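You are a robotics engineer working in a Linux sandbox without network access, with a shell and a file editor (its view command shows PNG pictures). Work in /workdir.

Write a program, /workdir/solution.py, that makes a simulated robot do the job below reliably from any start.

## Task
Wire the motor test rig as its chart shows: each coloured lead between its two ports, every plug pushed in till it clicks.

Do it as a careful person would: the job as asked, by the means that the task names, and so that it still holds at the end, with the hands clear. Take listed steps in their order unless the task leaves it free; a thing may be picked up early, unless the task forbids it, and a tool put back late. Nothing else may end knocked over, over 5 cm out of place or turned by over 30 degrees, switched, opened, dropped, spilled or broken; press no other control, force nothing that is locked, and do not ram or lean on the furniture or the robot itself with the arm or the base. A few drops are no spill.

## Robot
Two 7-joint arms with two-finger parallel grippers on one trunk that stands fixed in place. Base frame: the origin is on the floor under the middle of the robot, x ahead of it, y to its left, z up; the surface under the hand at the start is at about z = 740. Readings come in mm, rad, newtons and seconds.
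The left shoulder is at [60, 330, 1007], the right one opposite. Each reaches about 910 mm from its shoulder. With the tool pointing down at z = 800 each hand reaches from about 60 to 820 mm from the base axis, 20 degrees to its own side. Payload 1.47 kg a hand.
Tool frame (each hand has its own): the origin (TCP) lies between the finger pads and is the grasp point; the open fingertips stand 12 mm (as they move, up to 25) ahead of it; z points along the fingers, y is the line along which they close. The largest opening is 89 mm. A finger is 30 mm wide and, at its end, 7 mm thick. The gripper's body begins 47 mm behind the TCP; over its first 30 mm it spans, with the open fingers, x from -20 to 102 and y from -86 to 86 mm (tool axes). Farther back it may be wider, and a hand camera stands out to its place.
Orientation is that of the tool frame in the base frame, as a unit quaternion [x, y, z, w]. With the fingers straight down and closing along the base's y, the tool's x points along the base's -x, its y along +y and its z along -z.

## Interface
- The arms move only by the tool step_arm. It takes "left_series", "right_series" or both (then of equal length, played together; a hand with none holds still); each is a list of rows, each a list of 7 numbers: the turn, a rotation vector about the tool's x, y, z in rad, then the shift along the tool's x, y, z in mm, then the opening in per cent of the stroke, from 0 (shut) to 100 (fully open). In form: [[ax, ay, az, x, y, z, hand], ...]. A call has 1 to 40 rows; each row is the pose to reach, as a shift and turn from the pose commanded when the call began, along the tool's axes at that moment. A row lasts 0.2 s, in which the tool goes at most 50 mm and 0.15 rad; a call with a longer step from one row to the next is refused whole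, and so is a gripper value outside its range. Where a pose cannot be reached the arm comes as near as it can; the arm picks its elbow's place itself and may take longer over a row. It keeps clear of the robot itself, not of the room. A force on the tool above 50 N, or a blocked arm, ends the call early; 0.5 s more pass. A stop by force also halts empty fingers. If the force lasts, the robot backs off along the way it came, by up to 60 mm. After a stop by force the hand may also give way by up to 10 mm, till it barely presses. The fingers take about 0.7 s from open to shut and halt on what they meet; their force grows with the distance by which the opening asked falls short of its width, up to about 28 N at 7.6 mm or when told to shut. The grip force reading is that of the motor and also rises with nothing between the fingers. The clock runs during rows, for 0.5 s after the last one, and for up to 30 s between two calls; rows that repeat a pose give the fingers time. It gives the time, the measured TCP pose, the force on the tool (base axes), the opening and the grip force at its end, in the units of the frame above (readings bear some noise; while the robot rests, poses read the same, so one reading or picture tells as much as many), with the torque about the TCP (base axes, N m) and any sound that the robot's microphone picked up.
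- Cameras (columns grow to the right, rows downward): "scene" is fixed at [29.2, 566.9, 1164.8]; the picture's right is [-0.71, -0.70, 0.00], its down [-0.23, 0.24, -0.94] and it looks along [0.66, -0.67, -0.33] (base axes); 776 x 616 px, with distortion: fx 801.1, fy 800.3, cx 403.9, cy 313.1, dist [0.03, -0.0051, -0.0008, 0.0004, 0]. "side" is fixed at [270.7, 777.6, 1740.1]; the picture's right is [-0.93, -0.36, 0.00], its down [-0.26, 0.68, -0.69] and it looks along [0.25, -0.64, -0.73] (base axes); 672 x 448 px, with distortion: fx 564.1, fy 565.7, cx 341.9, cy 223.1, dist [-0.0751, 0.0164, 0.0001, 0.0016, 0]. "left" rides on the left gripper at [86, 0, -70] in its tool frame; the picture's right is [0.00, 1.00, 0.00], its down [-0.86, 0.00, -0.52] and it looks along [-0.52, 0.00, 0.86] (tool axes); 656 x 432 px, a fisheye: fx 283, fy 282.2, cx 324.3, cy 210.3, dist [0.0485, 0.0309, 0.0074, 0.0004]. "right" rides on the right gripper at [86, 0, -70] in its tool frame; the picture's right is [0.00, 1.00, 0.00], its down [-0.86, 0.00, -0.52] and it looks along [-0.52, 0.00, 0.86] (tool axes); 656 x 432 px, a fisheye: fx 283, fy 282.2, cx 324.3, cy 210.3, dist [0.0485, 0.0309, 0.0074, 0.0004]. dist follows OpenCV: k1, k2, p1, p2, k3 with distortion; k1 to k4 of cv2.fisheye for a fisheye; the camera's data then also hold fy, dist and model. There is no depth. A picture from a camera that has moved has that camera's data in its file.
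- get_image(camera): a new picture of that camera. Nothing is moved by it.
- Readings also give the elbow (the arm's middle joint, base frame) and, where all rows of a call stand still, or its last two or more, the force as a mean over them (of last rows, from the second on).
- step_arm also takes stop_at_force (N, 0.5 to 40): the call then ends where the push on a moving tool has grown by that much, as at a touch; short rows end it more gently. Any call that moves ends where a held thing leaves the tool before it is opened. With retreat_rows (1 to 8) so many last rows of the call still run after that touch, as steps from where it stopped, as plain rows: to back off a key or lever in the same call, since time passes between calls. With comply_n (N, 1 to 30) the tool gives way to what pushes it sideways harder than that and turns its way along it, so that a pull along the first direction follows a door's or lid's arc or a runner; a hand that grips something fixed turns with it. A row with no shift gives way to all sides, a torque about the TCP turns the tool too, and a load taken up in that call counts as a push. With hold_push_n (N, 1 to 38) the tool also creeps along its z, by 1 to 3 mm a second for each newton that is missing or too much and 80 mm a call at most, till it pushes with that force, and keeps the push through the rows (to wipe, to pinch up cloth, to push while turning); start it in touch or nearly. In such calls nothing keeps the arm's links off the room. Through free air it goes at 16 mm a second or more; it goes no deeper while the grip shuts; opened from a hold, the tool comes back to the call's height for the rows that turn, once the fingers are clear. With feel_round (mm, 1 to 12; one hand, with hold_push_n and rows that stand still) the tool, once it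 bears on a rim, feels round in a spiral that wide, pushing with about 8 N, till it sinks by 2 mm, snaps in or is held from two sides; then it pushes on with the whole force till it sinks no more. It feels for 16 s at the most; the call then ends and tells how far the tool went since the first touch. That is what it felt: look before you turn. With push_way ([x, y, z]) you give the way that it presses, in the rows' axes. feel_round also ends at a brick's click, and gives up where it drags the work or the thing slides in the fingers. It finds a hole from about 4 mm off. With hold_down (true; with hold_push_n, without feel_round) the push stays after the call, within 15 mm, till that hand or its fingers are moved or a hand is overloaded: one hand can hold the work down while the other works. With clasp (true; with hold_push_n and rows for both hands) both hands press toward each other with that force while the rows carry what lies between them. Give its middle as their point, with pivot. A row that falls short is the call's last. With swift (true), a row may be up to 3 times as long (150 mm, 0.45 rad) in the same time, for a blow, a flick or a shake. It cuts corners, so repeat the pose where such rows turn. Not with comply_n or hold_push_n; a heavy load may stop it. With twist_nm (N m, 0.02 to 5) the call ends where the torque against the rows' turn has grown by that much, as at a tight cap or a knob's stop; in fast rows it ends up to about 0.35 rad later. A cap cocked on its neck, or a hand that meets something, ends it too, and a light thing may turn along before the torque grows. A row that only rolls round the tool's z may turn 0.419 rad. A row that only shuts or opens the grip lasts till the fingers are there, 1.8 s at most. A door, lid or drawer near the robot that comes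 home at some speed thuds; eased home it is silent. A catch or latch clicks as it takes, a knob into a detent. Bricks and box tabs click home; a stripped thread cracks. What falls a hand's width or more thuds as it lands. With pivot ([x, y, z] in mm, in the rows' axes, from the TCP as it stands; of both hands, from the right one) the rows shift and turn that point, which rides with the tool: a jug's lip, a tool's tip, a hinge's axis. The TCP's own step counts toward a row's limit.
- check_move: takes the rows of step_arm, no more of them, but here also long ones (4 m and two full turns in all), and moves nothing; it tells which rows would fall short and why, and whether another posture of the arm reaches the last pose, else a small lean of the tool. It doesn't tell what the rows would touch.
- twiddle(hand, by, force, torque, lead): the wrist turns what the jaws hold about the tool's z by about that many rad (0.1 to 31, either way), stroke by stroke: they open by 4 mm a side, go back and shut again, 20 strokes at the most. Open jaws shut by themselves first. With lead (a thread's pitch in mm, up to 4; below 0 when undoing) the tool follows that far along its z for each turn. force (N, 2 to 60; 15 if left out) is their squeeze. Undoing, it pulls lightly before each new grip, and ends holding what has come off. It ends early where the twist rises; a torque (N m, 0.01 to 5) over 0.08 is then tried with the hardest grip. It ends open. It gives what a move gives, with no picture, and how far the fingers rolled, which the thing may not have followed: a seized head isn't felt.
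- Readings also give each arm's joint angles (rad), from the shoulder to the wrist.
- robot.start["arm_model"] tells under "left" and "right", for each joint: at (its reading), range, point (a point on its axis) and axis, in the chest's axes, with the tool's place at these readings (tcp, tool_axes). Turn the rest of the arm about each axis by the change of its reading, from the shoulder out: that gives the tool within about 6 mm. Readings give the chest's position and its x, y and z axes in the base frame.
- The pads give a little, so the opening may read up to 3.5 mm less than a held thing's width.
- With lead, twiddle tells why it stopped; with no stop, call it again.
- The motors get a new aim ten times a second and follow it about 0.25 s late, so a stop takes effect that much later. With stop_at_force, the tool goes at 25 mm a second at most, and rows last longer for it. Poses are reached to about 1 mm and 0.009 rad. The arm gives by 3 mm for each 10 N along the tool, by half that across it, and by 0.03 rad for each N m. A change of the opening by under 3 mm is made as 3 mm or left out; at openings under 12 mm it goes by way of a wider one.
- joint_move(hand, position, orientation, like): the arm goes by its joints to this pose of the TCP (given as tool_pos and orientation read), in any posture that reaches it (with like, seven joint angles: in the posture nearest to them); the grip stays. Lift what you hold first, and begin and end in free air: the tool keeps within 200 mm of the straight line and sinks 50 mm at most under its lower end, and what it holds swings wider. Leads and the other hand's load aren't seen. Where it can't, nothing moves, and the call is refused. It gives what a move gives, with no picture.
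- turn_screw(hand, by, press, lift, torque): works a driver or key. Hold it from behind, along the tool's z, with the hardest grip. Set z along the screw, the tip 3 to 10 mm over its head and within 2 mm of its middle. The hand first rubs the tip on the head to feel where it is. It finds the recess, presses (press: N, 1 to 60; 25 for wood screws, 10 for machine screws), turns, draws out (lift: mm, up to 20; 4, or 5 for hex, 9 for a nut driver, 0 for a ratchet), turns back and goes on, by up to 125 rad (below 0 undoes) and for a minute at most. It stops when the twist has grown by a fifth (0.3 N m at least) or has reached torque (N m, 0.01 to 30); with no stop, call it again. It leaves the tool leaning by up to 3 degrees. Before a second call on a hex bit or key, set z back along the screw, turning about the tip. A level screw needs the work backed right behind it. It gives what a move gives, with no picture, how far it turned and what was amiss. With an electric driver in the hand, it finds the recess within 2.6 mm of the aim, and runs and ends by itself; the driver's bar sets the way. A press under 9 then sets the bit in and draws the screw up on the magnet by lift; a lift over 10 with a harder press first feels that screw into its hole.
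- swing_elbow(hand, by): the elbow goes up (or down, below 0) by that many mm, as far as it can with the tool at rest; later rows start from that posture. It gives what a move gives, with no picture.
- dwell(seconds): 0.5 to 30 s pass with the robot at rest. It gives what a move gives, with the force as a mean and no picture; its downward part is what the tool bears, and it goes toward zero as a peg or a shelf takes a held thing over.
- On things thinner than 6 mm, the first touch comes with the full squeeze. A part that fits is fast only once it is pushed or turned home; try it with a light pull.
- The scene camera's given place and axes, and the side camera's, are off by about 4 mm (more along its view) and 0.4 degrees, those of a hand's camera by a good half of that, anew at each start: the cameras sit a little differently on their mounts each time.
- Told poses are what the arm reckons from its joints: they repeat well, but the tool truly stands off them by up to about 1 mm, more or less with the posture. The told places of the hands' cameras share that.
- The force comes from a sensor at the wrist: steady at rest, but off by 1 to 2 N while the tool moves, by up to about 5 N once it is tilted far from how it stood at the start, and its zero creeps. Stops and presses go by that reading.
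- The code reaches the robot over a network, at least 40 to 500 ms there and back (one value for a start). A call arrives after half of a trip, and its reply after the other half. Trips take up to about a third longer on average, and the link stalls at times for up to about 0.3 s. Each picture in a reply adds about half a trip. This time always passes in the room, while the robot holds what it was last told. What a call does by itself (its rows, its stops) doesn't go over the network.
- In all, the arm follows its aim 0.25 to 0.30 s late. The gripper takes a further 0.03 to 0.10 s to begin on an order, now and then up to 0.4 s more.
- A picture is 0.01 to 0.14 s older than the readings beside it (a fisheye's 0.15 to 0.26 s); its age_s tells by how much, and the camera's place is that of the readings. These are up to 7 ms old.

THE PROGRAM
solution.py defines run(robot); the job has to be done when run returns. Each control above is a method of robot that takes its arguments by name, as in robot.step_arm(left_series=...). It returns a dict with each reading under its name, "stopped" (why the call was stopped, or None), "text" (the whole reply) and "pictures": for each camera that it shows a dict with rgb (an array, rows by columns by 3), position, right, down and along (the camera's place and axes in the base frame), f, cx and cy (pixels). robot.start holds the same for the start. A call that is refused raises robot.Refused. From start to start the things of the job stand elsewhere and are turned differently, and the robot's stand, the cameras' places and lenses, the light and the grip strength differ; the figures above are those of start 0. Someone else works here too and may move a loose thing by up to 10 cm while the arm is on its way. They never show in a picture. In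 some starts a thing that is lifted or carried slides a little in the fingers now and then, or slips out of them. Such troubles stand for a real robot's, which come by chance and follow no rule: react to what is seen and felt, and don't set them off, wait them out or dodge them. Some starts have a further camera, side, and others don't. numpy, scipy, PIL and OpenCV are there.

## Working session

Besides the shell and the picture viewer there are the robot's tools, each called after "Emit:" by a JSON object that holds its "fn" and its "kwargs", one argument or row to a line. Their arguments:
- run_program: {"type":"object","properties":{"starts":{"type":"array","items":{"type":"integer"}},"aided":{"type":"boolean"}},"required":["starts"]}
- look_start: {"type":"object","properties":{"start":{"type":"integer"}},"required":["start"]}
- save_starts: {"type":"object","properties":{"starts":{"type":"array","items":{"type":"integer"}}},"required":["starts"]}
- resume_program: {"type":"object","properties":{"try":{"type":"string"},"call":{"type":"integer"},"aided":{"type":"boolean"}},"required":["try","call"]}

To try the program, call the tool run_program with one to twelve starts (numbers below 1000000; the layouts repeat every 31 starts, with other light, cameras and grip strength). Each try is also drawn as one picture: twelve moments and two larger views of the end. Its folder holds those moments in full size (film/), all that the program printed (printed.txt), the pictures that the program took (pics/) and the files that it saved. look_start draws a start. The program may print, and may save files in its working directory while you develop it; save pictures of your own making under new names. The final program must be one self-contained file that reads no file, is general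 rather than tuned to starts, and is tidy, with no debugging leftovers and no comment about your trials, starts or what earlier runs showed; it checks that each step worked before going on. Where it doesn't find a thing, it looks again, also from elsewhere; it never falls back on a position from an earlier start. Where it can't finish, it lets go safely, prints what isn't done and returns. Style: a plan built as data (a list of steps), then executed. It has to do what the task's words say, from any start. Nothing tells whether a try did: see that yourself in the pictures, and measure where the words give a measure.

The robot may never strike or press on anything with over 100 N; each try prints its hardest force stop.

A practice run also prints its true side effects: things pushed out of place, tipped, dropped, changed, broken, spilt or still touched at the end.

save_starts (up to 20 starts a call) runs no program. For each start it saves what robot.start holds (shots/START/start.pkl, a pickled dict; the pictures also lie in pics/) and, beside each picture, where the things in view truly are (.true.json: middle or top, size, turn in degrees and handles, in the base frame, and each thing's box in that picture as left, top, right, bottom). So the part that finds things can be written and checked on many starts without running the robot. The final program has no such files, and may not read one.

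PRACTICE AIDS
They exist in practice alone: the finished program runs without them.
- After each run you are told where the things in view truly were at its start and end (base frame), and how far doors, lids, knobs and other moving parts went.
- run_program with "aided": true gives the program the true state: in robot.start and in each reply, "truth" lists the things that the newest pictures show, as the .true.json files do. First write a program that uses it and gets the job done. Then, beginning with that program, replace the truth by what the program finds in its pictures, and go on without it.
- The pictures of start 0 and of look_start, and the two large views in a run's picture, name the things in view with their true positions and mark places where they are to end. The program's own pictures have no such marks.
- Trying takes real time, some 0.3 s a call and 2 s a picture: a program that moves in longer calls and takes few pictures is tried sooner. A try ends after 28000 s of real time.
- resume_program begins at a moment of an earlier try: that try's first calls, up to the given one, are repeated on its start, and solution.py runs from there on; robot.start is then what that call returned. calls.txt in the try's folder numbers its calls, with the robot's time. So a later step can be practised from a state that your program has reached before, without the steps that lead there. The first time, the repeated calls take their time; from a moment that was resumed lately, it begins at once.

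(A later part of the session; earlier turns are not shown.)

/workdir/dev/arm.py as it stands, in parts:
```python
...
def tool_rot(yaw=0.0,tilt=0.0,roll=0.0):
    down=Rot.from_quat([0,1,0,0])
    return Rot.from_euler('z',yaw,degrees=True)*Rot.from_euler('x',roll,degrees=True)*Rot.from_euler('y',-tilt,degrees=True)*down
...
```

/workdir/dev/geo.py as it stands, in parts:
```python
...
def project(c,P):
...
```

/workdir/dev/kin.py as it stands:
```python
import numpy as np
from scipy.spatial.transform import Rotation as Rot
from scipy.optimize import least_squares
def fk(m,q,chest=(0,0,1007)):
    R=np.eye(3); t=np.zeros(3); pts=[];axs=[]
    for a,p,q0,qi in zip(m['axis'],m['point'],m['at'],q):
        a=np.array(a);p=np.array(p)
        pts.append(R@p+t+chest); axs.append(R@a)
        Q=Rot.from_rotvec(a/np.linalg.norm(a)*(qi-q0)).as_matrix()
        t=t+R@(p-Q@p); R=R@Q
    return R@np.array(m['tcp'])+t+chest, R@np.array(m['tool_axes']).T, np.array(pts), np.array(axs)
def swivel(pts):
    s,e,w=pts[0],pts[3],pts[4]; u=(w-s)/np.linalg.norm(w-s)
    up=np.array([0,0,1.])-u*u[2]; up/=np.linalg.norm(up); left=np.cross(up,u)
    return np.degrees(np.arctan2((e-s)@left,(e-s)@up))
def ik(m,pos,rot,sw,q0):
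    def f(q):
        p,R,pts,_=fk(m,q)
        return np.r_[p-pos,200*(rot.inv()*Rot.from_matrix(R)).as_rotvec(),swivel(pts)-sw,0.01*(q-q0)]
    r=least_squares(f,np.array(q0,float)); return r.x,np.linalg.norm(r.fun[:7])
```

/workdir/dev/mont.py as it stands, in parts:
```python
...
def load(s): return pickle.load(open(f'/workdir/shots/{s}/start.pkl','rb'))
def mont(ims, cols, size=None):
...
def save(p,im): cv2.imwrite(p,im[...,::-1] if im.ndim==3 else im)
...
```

```bash
cd /workdir; grep 'Q ' runs/005_start0/printed.txt | cut -c1-220
```

```text
  Q left [ 437.4  152.6 1059.4] [-180.    0. -180.] [1.079, -0.255, -0.562, 1.998, -0.138, 1.361, -2.58] elb [69.9, 371.0, 1302.1] sw 10.3 ax4 [ 0.5   0.85 -0.13] [] None
  Q right [ 436.5 -155.4 1016.7] [180.   0. 180.] [1.037, -0.25, -0.545, 2.119, -0.136, 1.241, -2.59] elb [69.0, -369.1, 1302.1] sw -9.3 ax4 [-0.48  0.87  0.13] [] None
  Q left [560.1 150.  879.9] [-180.   10. -180.] [0.951, 0.248, -0.609, 2.098, 0.127, 0.681, -2.866] elb [151.2, 255.0, 1279.8] sw -8.3 ax4 [0.35 0.93 0.14] [[0.175, -6.283]] None
  Q left [600.7 320.2 820.4] [-180.   10. -180.] [-0.105, 0.339, 0.126, 2.119, -0.086, 0.515, -3.06] elb [207.0, 338.9, 1266.2] sw 2.4 ax4 [ 0.01  1.   -0.04] [[0.698, -6.283]] None
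  Q left [499.3 319.7 819.1] [180.  10. 180.] [-0.365, 0.072, 0.382, 2.508, -0.079, 0.389, -3.063] elb [131.9, 336.0, 1295.9] sw 1.6 ax4 [ 0.02  1.   -0.03] [[0.0, -6.109]] None
  Q left [400.7 319.2 949.9] [180.  10. 180.] [-2.086, 0.906, 2.272, 2.595, -0.782, 1.166, -2.477] elb [-8.2, 532.0, 1213.9] sw 48.0 ax4 [ 0.33  0.73 -0.6 ] [[0.873, -6.109]] None
  Q left [ 400.   201.3 1000.6] [-180.   10. -180.] [-1.861, 0.705, 2.429, 2.431, -0.59, 1.196, -2.269] elb [47.0, 493.0, 1256.1] sw 34.4 ax4 [ 0.58  0.69 -0.42] [[1.222, -5.585]] None
  Q left [451.4 100.3 820.7] [180.  10. 180.] [-1.559, -0.215, 2.136, 2.428, 0.18, 0.459, -2.697] elb [103.3, 239.9, 1286.8] sw -10.4 ax4 [0.55 0.82 0.18] [[0.524, -6.283]] None
  Q left [448.4  98.2 819.6] [151.  10. 179.] [-2.494, -0.101, 3.039, 2.461, -0.031, 0.405, -3.07] elb [127.9, 284.9, 1293.0] sw -0.6 ax4 [0.52 0.85 0.01] [[0.0, -6.283]] None
  Q left [6.498e+02 5.000e-01 8.605e+02] [180.  10. 180.] [-2.361, -0.726, 2.801, 1.4, 0.168, 0.899, -2.698] elb [237.0, 180.0, 1193.1] sw -12.9 ax4 [0.49 0.85 0.22] [[0.349, -6.109]] None
  Q left [660.1 198.5 859.5] [180.  10. 180.] [-2.56, -0.513, 2.733, 1.766, 0.23, 0.735, -3.063] elb [227.0, 245.2, 1239.1] sw -11.4 ax4 [0.21 0.96 0.2 ] [[0.0, -6.283]] None
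  Q left [635.3 198.  851.3] [171.  10. 179.] [-2.829, -0.419, 3.054, 1.892, 0.019, 0.658, -3.07] elb [220.0, 283.1, 1254.1] sw -2.0 ax4 [0.23 0.97 0.04] [[0.0, -6.283]] None
  Q left [549.9 199.2 820.4] [180.  10. 180.] [-2.478, -0.267, 2.754, 2.25, 0.099, 0.475, -2.934] elb [170.1, 269.0, 1277.0] sw -5.7 ax4 [0.28 0.95 0.1 ] [[0.175, -6.283]] None
  Q left [550.2 200.6 819.3] [ -90.   10. -180.] [-2.147, -0.466, 2.414, 2.023, 0.19, 0.826, -1.389] elb [180.0, 208.7, 1251.0] sw -17.5 ax4 [0.3  0.91 0.3 ] [[1.92, -5.061]] None
  Q left [550.1 199.9 820. ] [-180.   10.  180.] [-2.45, -0.274, 2.726, 2.243, 0.12, 0.487, -2.943] elb [169.9, 265.8, 1275.9] sw -6.3 ax4 [0.28 0.95 0.11] [[0.175, -6.283]] None
Q ik [-1.68229355 -0.26621413  1.91764717  2.17449208  0.31007215  0.72606169
  Q left [550.3 200.2 900.3] [-180.   10. -180.] [-1.73, -0.239, 1.97, 2.173, 0.262, 0.721, -3.053] elb [122.0, 250.0, 1287.1] sw -13.2 ax4 [0.24 0.95 0.22] [] None
  Q left [559.6 150.6 879.3] [180.  10. 180.] [-1.855, -0.349, 2.173, 2.094, 0.344, 0.709, -3.023] elb [137.0, 218.9, 1272.1] sw -16.8 ax4 [0.33 0.9  0.28] [[0.175, -6.283]] None
  Q left [594.4 295.8 828.1] [-180.   10.  180.] [-2.991, -0.307, 3.06, 2.138, 0.007, 0.524, -3.067] elb [198.0, 314.1, 1270.1] sw -1.4 ax4 [0.07 1.   0.02] [[0.0, -6.283]] None
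  Q left [499.5 318.4 819.2] [-180.   10.  179.] [-2.939, -0.066, 2.972, 2.512, -0.024, 0.384, -3.081] elb [131.0, 323.9, 1296.0] sw -0.6 ax4 [0.03 1.   0.01] [[0.0, -6.283]] None
  Q left [492.5 318.4 828.5] [-180.   10.  179.] [-2.93, -0.021, 2.962, 2.531, -0.04, 0.41, -3.068] elb [118.9, 327.0, 1299.1] sw -0.2 ax4 [0.03 1.   0.  ] [[0.0, -6.109]] None
  Q left [400.5 198.9 999.4] [180.  10. 180.] [-2.168, 0.574, 2.663, 2.449, -0.394, 1.093, -2.436] elb [13.1, 442.9, 1277.9] sw 19.6 ax4 [ 0.52  0.82 -0.25] [[1.222, -5.585]] None
  Q left [449.5 100.4 820. ] [180.  10. 180.] [-1.977, -0.133, 2.541, 2.436, -0.047, 0.449, -2.527] elb [119.8, 266.8, 1292.0] sw -4.3 ax4 [0.54 0.84 0.08] [[0.524, -6.283]] None
  Q left [448.7  97.9 820.7] [152.  10. 179.] [-2.505, -0.099, 3.049, 2.459, -0.04, 0.41, -3.054] elb [127.9, 286.0, 1292.9] sw -0.5 ax4 [0.52 0.86 0.01] [[0.0, -6.283]] None
  Q left [649.7  -0.9 858.9] [180.  10. 180.] [-2.358, -0.737, 2.794, 1.384, 0.183, 0.913, -2.71] elb [237.9, 178.0, 1191.2] sw -13.3 ax4 [0.49 0.84 0.23] [[0.349, -6.109]] None
  Q left [659.2 198.9 859.8] [-180.   10. -180.] [-2.58, -0.508, 2.752, 1.766, 0.227, 0.74, -3.065] elb [226.9, 248.0, 1238.9] sw -10.8 ax4 [0.21 0.96 0.18] [[0.0, -6.283]] None
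  Q left [635.9 198.1 851.9] [171.  11. 179.] [-2.833, -0.415, 3.058, 1.894, 0.01, 0.653, -3.065] elb [220.1, 284.0, 1254.1] sw -1.9 ax4 [0.23 0.97 0.03] [[0.0, -6.283]] None
  Q left [549.6 200.4 819.9] [180.  10. 180.] [-2.477, -0.269, 2.751, 2.25, 0.11, 0.475, -2.939] elb [170.0, 268.9, 1276.9] sw -5.8 ax4 [0.28 0.95 0.1 ] [[0.175, -6.283]] None
  Q left [550.3 199.1 819.7] [-90.  10. 180.] [-2.149, -0.468, 2.421, 2.018, 0.18, 0.829, -1.381] elb [180.1, 209.1, 1251.1] sw -17.4 ax4 [0.31 0.9  0.3 ] [[1.92, -5.061]] None
  Q left [549.6 200.8 819.6] [-180.   10.  180.] [-2.463, -0.271, 2.737, 2.25, 0.115, 0.478, -2.944] elb [170.0, 267.9, 1275.9] sw -6.1 ax4 [0.28 0.95 0.11] [[0.175, -6.283]] None
```

```bash
cd /workdir; cat > dev/a6.py <<'E'
import sys; sys.path.insert(0,'/workdir/dev')
from kin import *; from arm import tool_rot; from mont import *; from geo import *
np.set_printoptions(precision=3,suppress=True,linewidth=150)
m=load(0)['arm_model']['left']
def follow(q,p1,r1,W=np.ones(7)):
    q=np.array(q,float); p0,R0,_,_=fk(m,q); r0=Rot.from_matrix(R0); dv=(r0.inv()*r1).as_rotvec()
    for k in range(1,41):
        pk=p0+(np.array(p1)-p0)*k/40; rk=r0*Rot.from_rotvec(dv*k/40)
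        for _ in range(2):
            p,R,pts,ax=fk(m,q)
            J=np.r_[np.cross(ax,p-pts).T,ax.T*200]; e=np.r_[pk-p,200*(rk*Rot.from_matrix(R).inv()).as_rotvec()]
            q=q+W*(np.linalg.pinv(J*W)@e)
    return q
cases=[([1.079, -0.255, -0.562, 1.998, -0.138, 1.361, -2.58],[560,150,880],0,[0.951, 0.248, -0.609, 2.098, 0.127, 0.681, -2.866]),
([-1.861, 0.705, 2.429, 2.431, -0.59, 1.196, -2.269],[450,100,820],0,[-1.559, -0.215, 2.136, 2.428, 0.18, 0.459, -2.697]),
([-2.478, -0.267, 2.754, 2.25, 0.099, 0.475, -2.934],[550,200,820],90,[-2.147, -0.466, 2.414, 2.023, 0.19, 0.826, -1.389]),
([-1.73, -0.239, 1.97, 2.173, 0.262, 0.721, -3.053],[560,150,880],0,[-1.855, -0.349, 2.173, 2.094, 0.344, 0.709, -3.023]),
([-2.505, -0.099, 3.049, 2.459, -0.04, 0.41, -3.054],[650,0,860],0,[-2.358, -0.737, 2.794, 1.384, 0.183, 0.913, -2.71])]
for q,p,y,t in cases:
    a=follow(q,p,tool_rot(y,10)); print(a,round(swivel(fk(m,a)[2]),1),'| true',t,round(swivel(fk(m,t)[2]),1))
ims=[]
for s,cam in [(0,'left'),(0,'right'),(5,'left'),(11,'right'),(21,'left'),(6,'left')]:
    c=load(s)['pictures'][cam]; im=c['rgb'][230:400,100:550]
    ims.append(cv2.resize(np.clip(im*2.0,0,255).astype(np.uint8),None,fx=1.6,fy=1.6,interpolation=cv2.INTER_CUBIC))
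save('/workdir/view/s.png',mont(ims,2))
E
python3 dev/a6.py
```

```text
[ 0.982  0.251 -0.641  2.103  0.138  0.677 -2.873] -8.8 | true [0.951, 0.248, -0.609, 2.098, 0.127, 0.681, -2.866] -8.3
[-1.572 -0.207  2.152  2.432  0.169  0.455 -2.686] -10.0 | true [-1.559, -0.215, 2.136, 2.428, 0.18, 0.459, -2.697] -10.4
[-2.162 -0.459  2.433  2.023  0.173  0.824 -1.375] -16.9 | true [-2.147, -0.466, 2.414, 2.023, 0.19, 0.826, -1.389] -17.5
[-1.802 -0.378  2.113  2.09   0.399  0.719 -3.055] -19.0 | true [-1.855, -0.349, 2.173, 2.094, 0.344, 0.709, -3.023] -16.8
[-2.485 -0.706  2.973  1.399  0.026  0.893 -2.619] -6.3 | true [-2.358, -0.737, 2.794, 1.384, 0.183, 0.913, -2.71] -13.3
```

View /workdir/view/s.png

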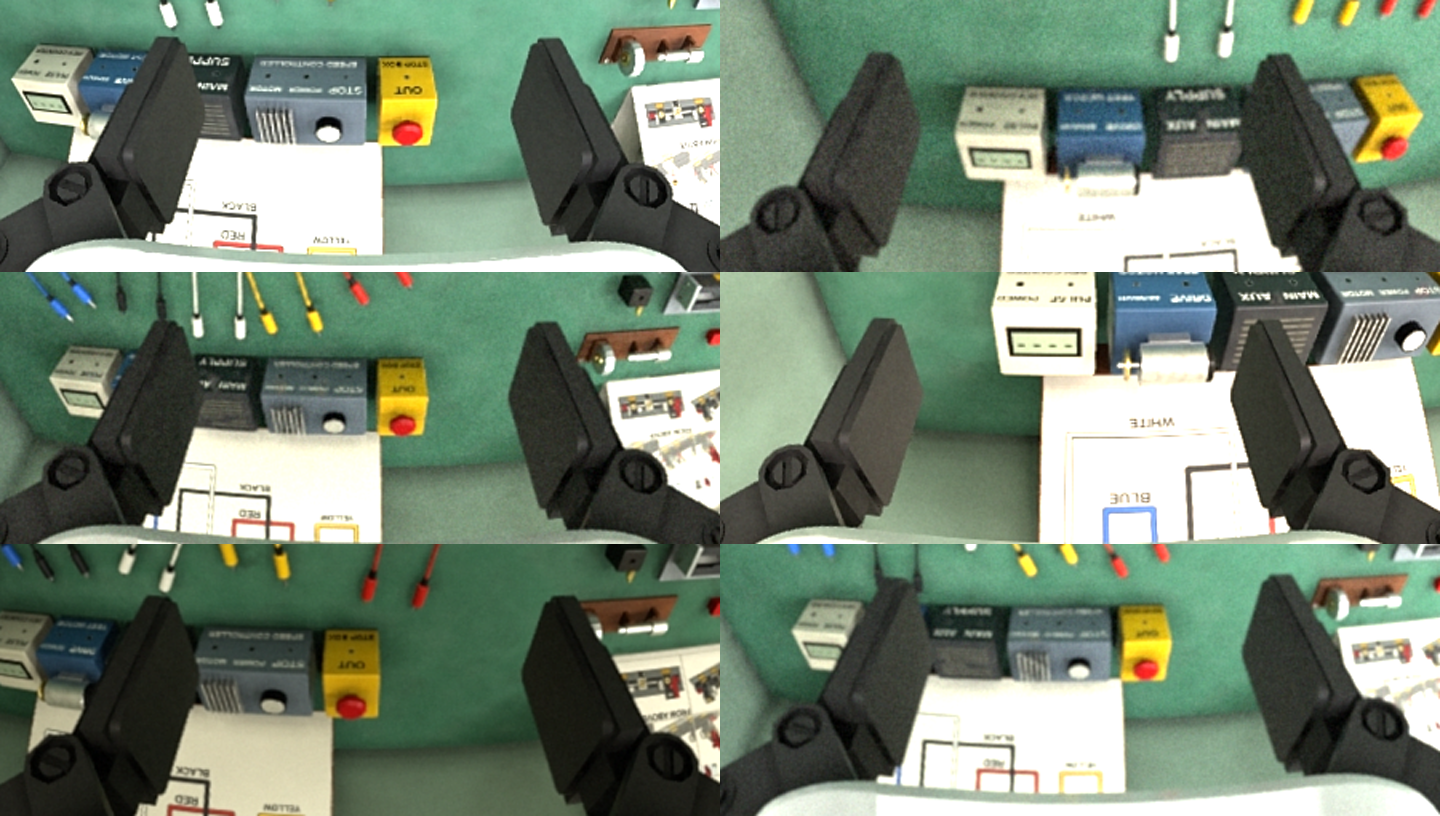

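```bash
cd /workdir; cat > dev/a7.py <<'E'
import sys; sys.path.insert(0,'/workdir/dev')
from mont import *; from geo import *
from scipy.optimize import minimize
from scipy.spatial.transform import Rotation as Rot
from scipy import ndimage as ndi
np.set_printoptions(precision=2,suppress=True,linewidth=170)
S={}
for s in range(34):
    d=load(s)
    for cam in ['left','right']:
        c=d['pictures'][cam]; im=cv2.GaussianBlur(c['rgb'].astype(np.float32),(0,0),0.6)
        bg=cv2.medianBlur(c['rgb'],41).astype(float)
        for t in json.load(open(f'/workdir/shots/{s}/pics/000_{cam}.true.json'))['things']:
            if 'plug' in t['name']:
                u,v=project(c,t['centre']); 
                if abs(u-328)>170 or v>245: continue
                u=int(round(u));v=int(round(v))
                S.setdefault(t['name'],[]).append(np.r_[np.log((im[v,u]+4)/(bg[v,u]+4)),bg[v,u],im[v,u]])
for k,v in S.items():
    v=np.array(v); l=v[:,:3]; f=np.c_[l.mean(1),l[:,0]-l[:,1],l[:,2]-l[:,1],v[:,3:]]
    print(k,len(v)); print(np.percentile(f,[0,5,50,95,100],axis=0))
# finger edges
EDGES=[((15,45.5,12),(15,49.5,12),(0,0,1)),((12,44.4,12),(-12,44.4,12),(0,-1,0)),((-15,44.4,8),(-15,44.4,-20),(0,-1,0)),((15,52,5),(15,52,-12),(0,1,0))]
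def model(off):
    P=[];N=[]
    for (a,b,n),o in zip(EDGES,off):
        for sg in (1,-1):
            m=np.array([1,sg,1])
            for t in np.linspace(0,1,8): P.append((np.array(a)*(1-t)+np.array(b)*t+o*np.array(n))*m); N.append(np.array(n)*m)
    return np.array(P),np.array(N,float)
def score(g,c,P,N,sh):
    a=project(c,P-sh+0.7*N); b=project(c,P-sh-0.7*N)
    return (ndi.map_coordinates(g,a.T[::-1],order=1)-ndi.map_coordinates(g,b.T[::-1],order=1)).clip(-0.3,0.6)
D=[]
for s in range(34):
    d=load(s)
    for cam in ['left','right']:
        c=dict(d['pictures'][cam]); r=Rot.from_quat(d[cam+'_orientation']).inv()
        c['position']=r.apply(c['position']-np.array(d[cam+'_tool_pos']))
        for k in ('right','down','along'): c[k]=r.apply(c[k])
        D.append((np.log(cv2.GaussianBlur(c['rgb'][...,1].astype(np.float32),(0,0),1.0)+5),c))
print(np.mean([np.r_[c['position'],c['right'],c['down'],c['along']] for g,c in D],0).round(4).tolist(),np.std([c['position'] for g,c in D],0))
for g,c in D: c.update(position=np.array([86.3,0,-69.6]),right=np.array([0,1,0.]),down=np.array([-.8555,0,-.5178]),along=np.array([-.5178,0,.8555]))
off=np.zeros(4)
G=np.stack(np.meshgrid(*[np.arange(-5,5.1,1)]*3),-1).reshape(-1,3)
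for it in range(3):
    P,N=model(off); sh=[]
    for g,c in D:
        a=project(c,P[None]-G[:,None]+.7*N); b=project(c,P[None]-G[:,None]-.7*N)
        sc=(ndi.map_coordinates(g,[a[...,1],a[...,0]],order=1)-ndi.map_coordinates(g,[b[...,1],b[...,0]],order=1)).clip(-.3,.6).sum(1)
        x=G[sc.argmax()]
        sh.append(minimize(lambda x:-score(g,c,P,N,x).sum(),x,method='Nelder-Mead',options=dict(initial_simplex=np.r_[[x],x+.5*np.eye(3)],xatol=.02)).x)
    sh=np.array(sh); print('shift mean',sh.mean(0),'std',sh.std(0),'max',abs(sh).max(0)); sh-=sh.mean(0)
    oo=np.arange(-3,3.01,.1)
    T=np.array([sum(score(g,c,*model([o]*4),x) for (g,c),x in zip(D,sh)).reshape(4,-1).mean(1)/len(D) for o in oo])
    off=oo[T.argmax(0)]; print(off,T.max(0))
print(sh[:6])
E
python3 dev/a7.py
```

```text
yellow plug 67
[[ -0.46   0.24  -2.07  29.    48.    33.    71.54  63.15   3.38]
 [ -0.39   0.51  -1.69  41.3   64.5   46.9  100.83  81.79   9.58]
 [  0.3    0.62  -1.24  51.    80.    61.   157.7  132.08  25.76]
 [  0.52   0.67  -0.62  69.7  104.7   84.1  224.35 188.32  60.86]
 [  0.58   0.69  -0.21  78.   117.    88.   248.07 207.23  78.57]]
red plug 40
[[ -0.71   1.22  -0.14  38.    58.    46.    91.11  18.73  11.46]
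 [ -0.52   1.25  -0.09  42.8   63.8   49.    98.26  20.86  14.73]
 [ -0.21   1.62   0.02  51.5   78.    61.5  131.41  37.86  30.04]
 [  0.03   1.86   0.08  67.25 104.25  84.2  172.08  54.7   46.69]
 [  0.07   1.9    0.09  79.   116.    88.   189.68  69.76  58.31]]
black plug 82
[[-1.32  0.06  0.02 33.   54.   38.    9.49 13.83 12.05]
 [-0.89  0.12  0.07 36.   56.   40.05 18.1  18.69 15.41]
 [-0.58  0.36  0.16 45.   70.   53.5  29.21 31.38 28.74]
 [-0.17  0.44  0.21 56.   86.   69.95 43.71 52.27 46.1 ]
 [ 0.1   0.46  0.23 60.   94.   78.   69.53 81.54 74.25]]
white plug 71
[[  0.37   0.33   0.09  28.    46.    33.    78.1   82.94  74.22]
 [  0.59   0.35   0.12  39.    62.    48.5  119.9  116.59 101.53]
 [  0.98   0.41   0.15  50.    76.    60.   168.33 167.89 155.5 ]
 [  1.11   0.45   0.17  65.    96.    76.   215.67 206.49 190.89]
 [  1.2    0.46   0.19  68.    97.    84.   227.73 236.33 221.72]]
blue plug 49
[[ -0.29  -0.28   0.58  30.    53.    40.    19.71  43.39  78.96]
 [  0.04  -0.27   0.7   34.4   55.    41.    25.74  56.61 105.16]
 [  0.3   -0.19   0.8   43.    69.    56.    37.23  73.49 135.21]
 [  0.44  -0.08   0.83  53.6   84.6   70.6   53.78  96.76 179.33]
 [  0.49  -0.02   0.84  56.    87.    72.    65.11 112.9  192.6 ]]
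[85.7191, 0.028, -70.0355, -0.0002, 1.0, 0.0, -0.8559, -0.0001, -0.5171, -0.5171, -0.0001, 0.8559] [0.96 0.89 0.72]
shift mean [-1.64  0.27  1.41] std [1.74 1.29 2.02] max [4.98 3.42 5.49]
[ 0.1 -0.6 -0.9  1.3] [0.51 0.38 0.47 0.39]
shift mean [-0.07  0.27  0.08] std [1.87 1.32 2.14] max [5.83 3.52 5.13]
[ 0.1 -0.6 -0.9  1.3] [0.52 0.39 0.47 0.4 ]
shift mean [-0.07  0.27  0.08] std [1.87 1.32 2.14] max [5.83 3.52 5.13]
[ 0.1 -0.6 -0.9  1.3] [0.52 0.39 0.47 0.4 ]
[[ 1.37  0.38 -3.46]
 [ 1.42 -0.2   2.64]
 [-2.72  1.62  2.35]
 [-0.77 -2.1   0.78]
 [-2.32 -0.14  0.5 ]
 [-2.46 -0.42  0.82]]
```

```bash
cd /workdir; cat >> dev/a7.py <<'E'
T=[]
for s in range(34):
    d=load(s)
    for cam in ['left','right']:
        c=dict(d['pictures'][cam]); r=Rot.from_quat(d[cam+'_orientation']).inv()
        M=r.apply(np.array([c['right'],c['down'],c['along']])); M0=np.array([[0,1,0],[-.8559,0,-.5171],[-.5171,0,.8559]])
        T.append(np.r_[r.apply(c['position']-np.array(d[cam+'_tool_pos']))-[86,0,-70],np.degrees(Rot.from_matrix(M.T@M0).as_rotvec())])
T=np.array(T); print('told std',T.std(0)); print(np.corrcoef(T.T,sh.T)[:6,6:]); print(T[:4])
c=pic('/workdir/runs/004_start0/pics/033_left'); print(Rot.from_quat([-0.001, 1.0, -0.001, 0.022]).inv().apply(np.array(c['position'])-[689.5,205.8,800.7]), c)
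E
sed -i 's/, c)$/, c["right"],c["down"],c["along"])/' dev/a7.py; python3 dev/a7.py | tail -13; grep -h orientation runs/004_start0/printed.txt; grep -c . runs/004_start0/printed.txt; grep "Q left" runs/005_start0/printed.txt | head -3
```

```text
 [-2.46 -0.42  0.82]]
told std [0.96 0.89 0.72 0.06 0.05 0.05]
[[ 0.05 -0.05 -0.11]
 [-0.16 -0.04 -0.02]
 [-0.18 -0.28  0.15]
 [-0.23  0.07 -0.  ]
 [-0.12 -0.18  0.18]
 [-0.    0.27 -0.05]]
[[ 1.16 -0.53 -0.97  0.04  0.05 -0.05]
 [ 0.2  -0.5   0.9   0.05 -0.02  0.  ]
 [ 0.7   1.14 -0.7   0.03  0.   -0.05]
 [ 0.4   0.57  0.5   0.02  0.05 -0.05]]
[ 87.26  -0.36 -71.01] [-0.0019, 1.0, -0.0029] [0.8332, 0.0031, 0.553] [0.553, -0.0014, -0.8332]
left_orientation: [-0.001, 0.996, 0.0, 0.087]
right_orientation: [-0.483, 0.848, 0.105, 0.188]
left_orientation: [-0.001, 1.0, -0.001, 0.022]
right_orientation: [-0.483, 0.849, 0.105, 0.188]
62
  Q left [ 437.4  152.6 1059.4] [-180.    0. -180.] [1.079, -0.255, -0.562, 1.998, -0.138, 1.361, -2.58] elb [69.9, 371.0, 1302.1] sw 10.3 ax4 [ 0.5   0.85 -0.13] [] None
  Q left [560.1 150.  879.9] [-180.   10. -180.] [0.951, 0.248, -0.609, 2.098, 0.127, 0.681, -2.866] elb [151.2, 255.0, 1279.8] sw -8.3 ax4 [0.35 0.93 0.14] [[0.175, -6.283]] None
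  Q left [600.7 320.2 820.4] [-180.   10. -180.] [-0.105, 0.339, 0.126, 2.119, -0.086, 0.515, -3.06] elb [207.0, 338.9, 1266.2] sw 2.4 ax4 [ 0.01  1.   -0.04] [[0.698, -6.283]] None
```

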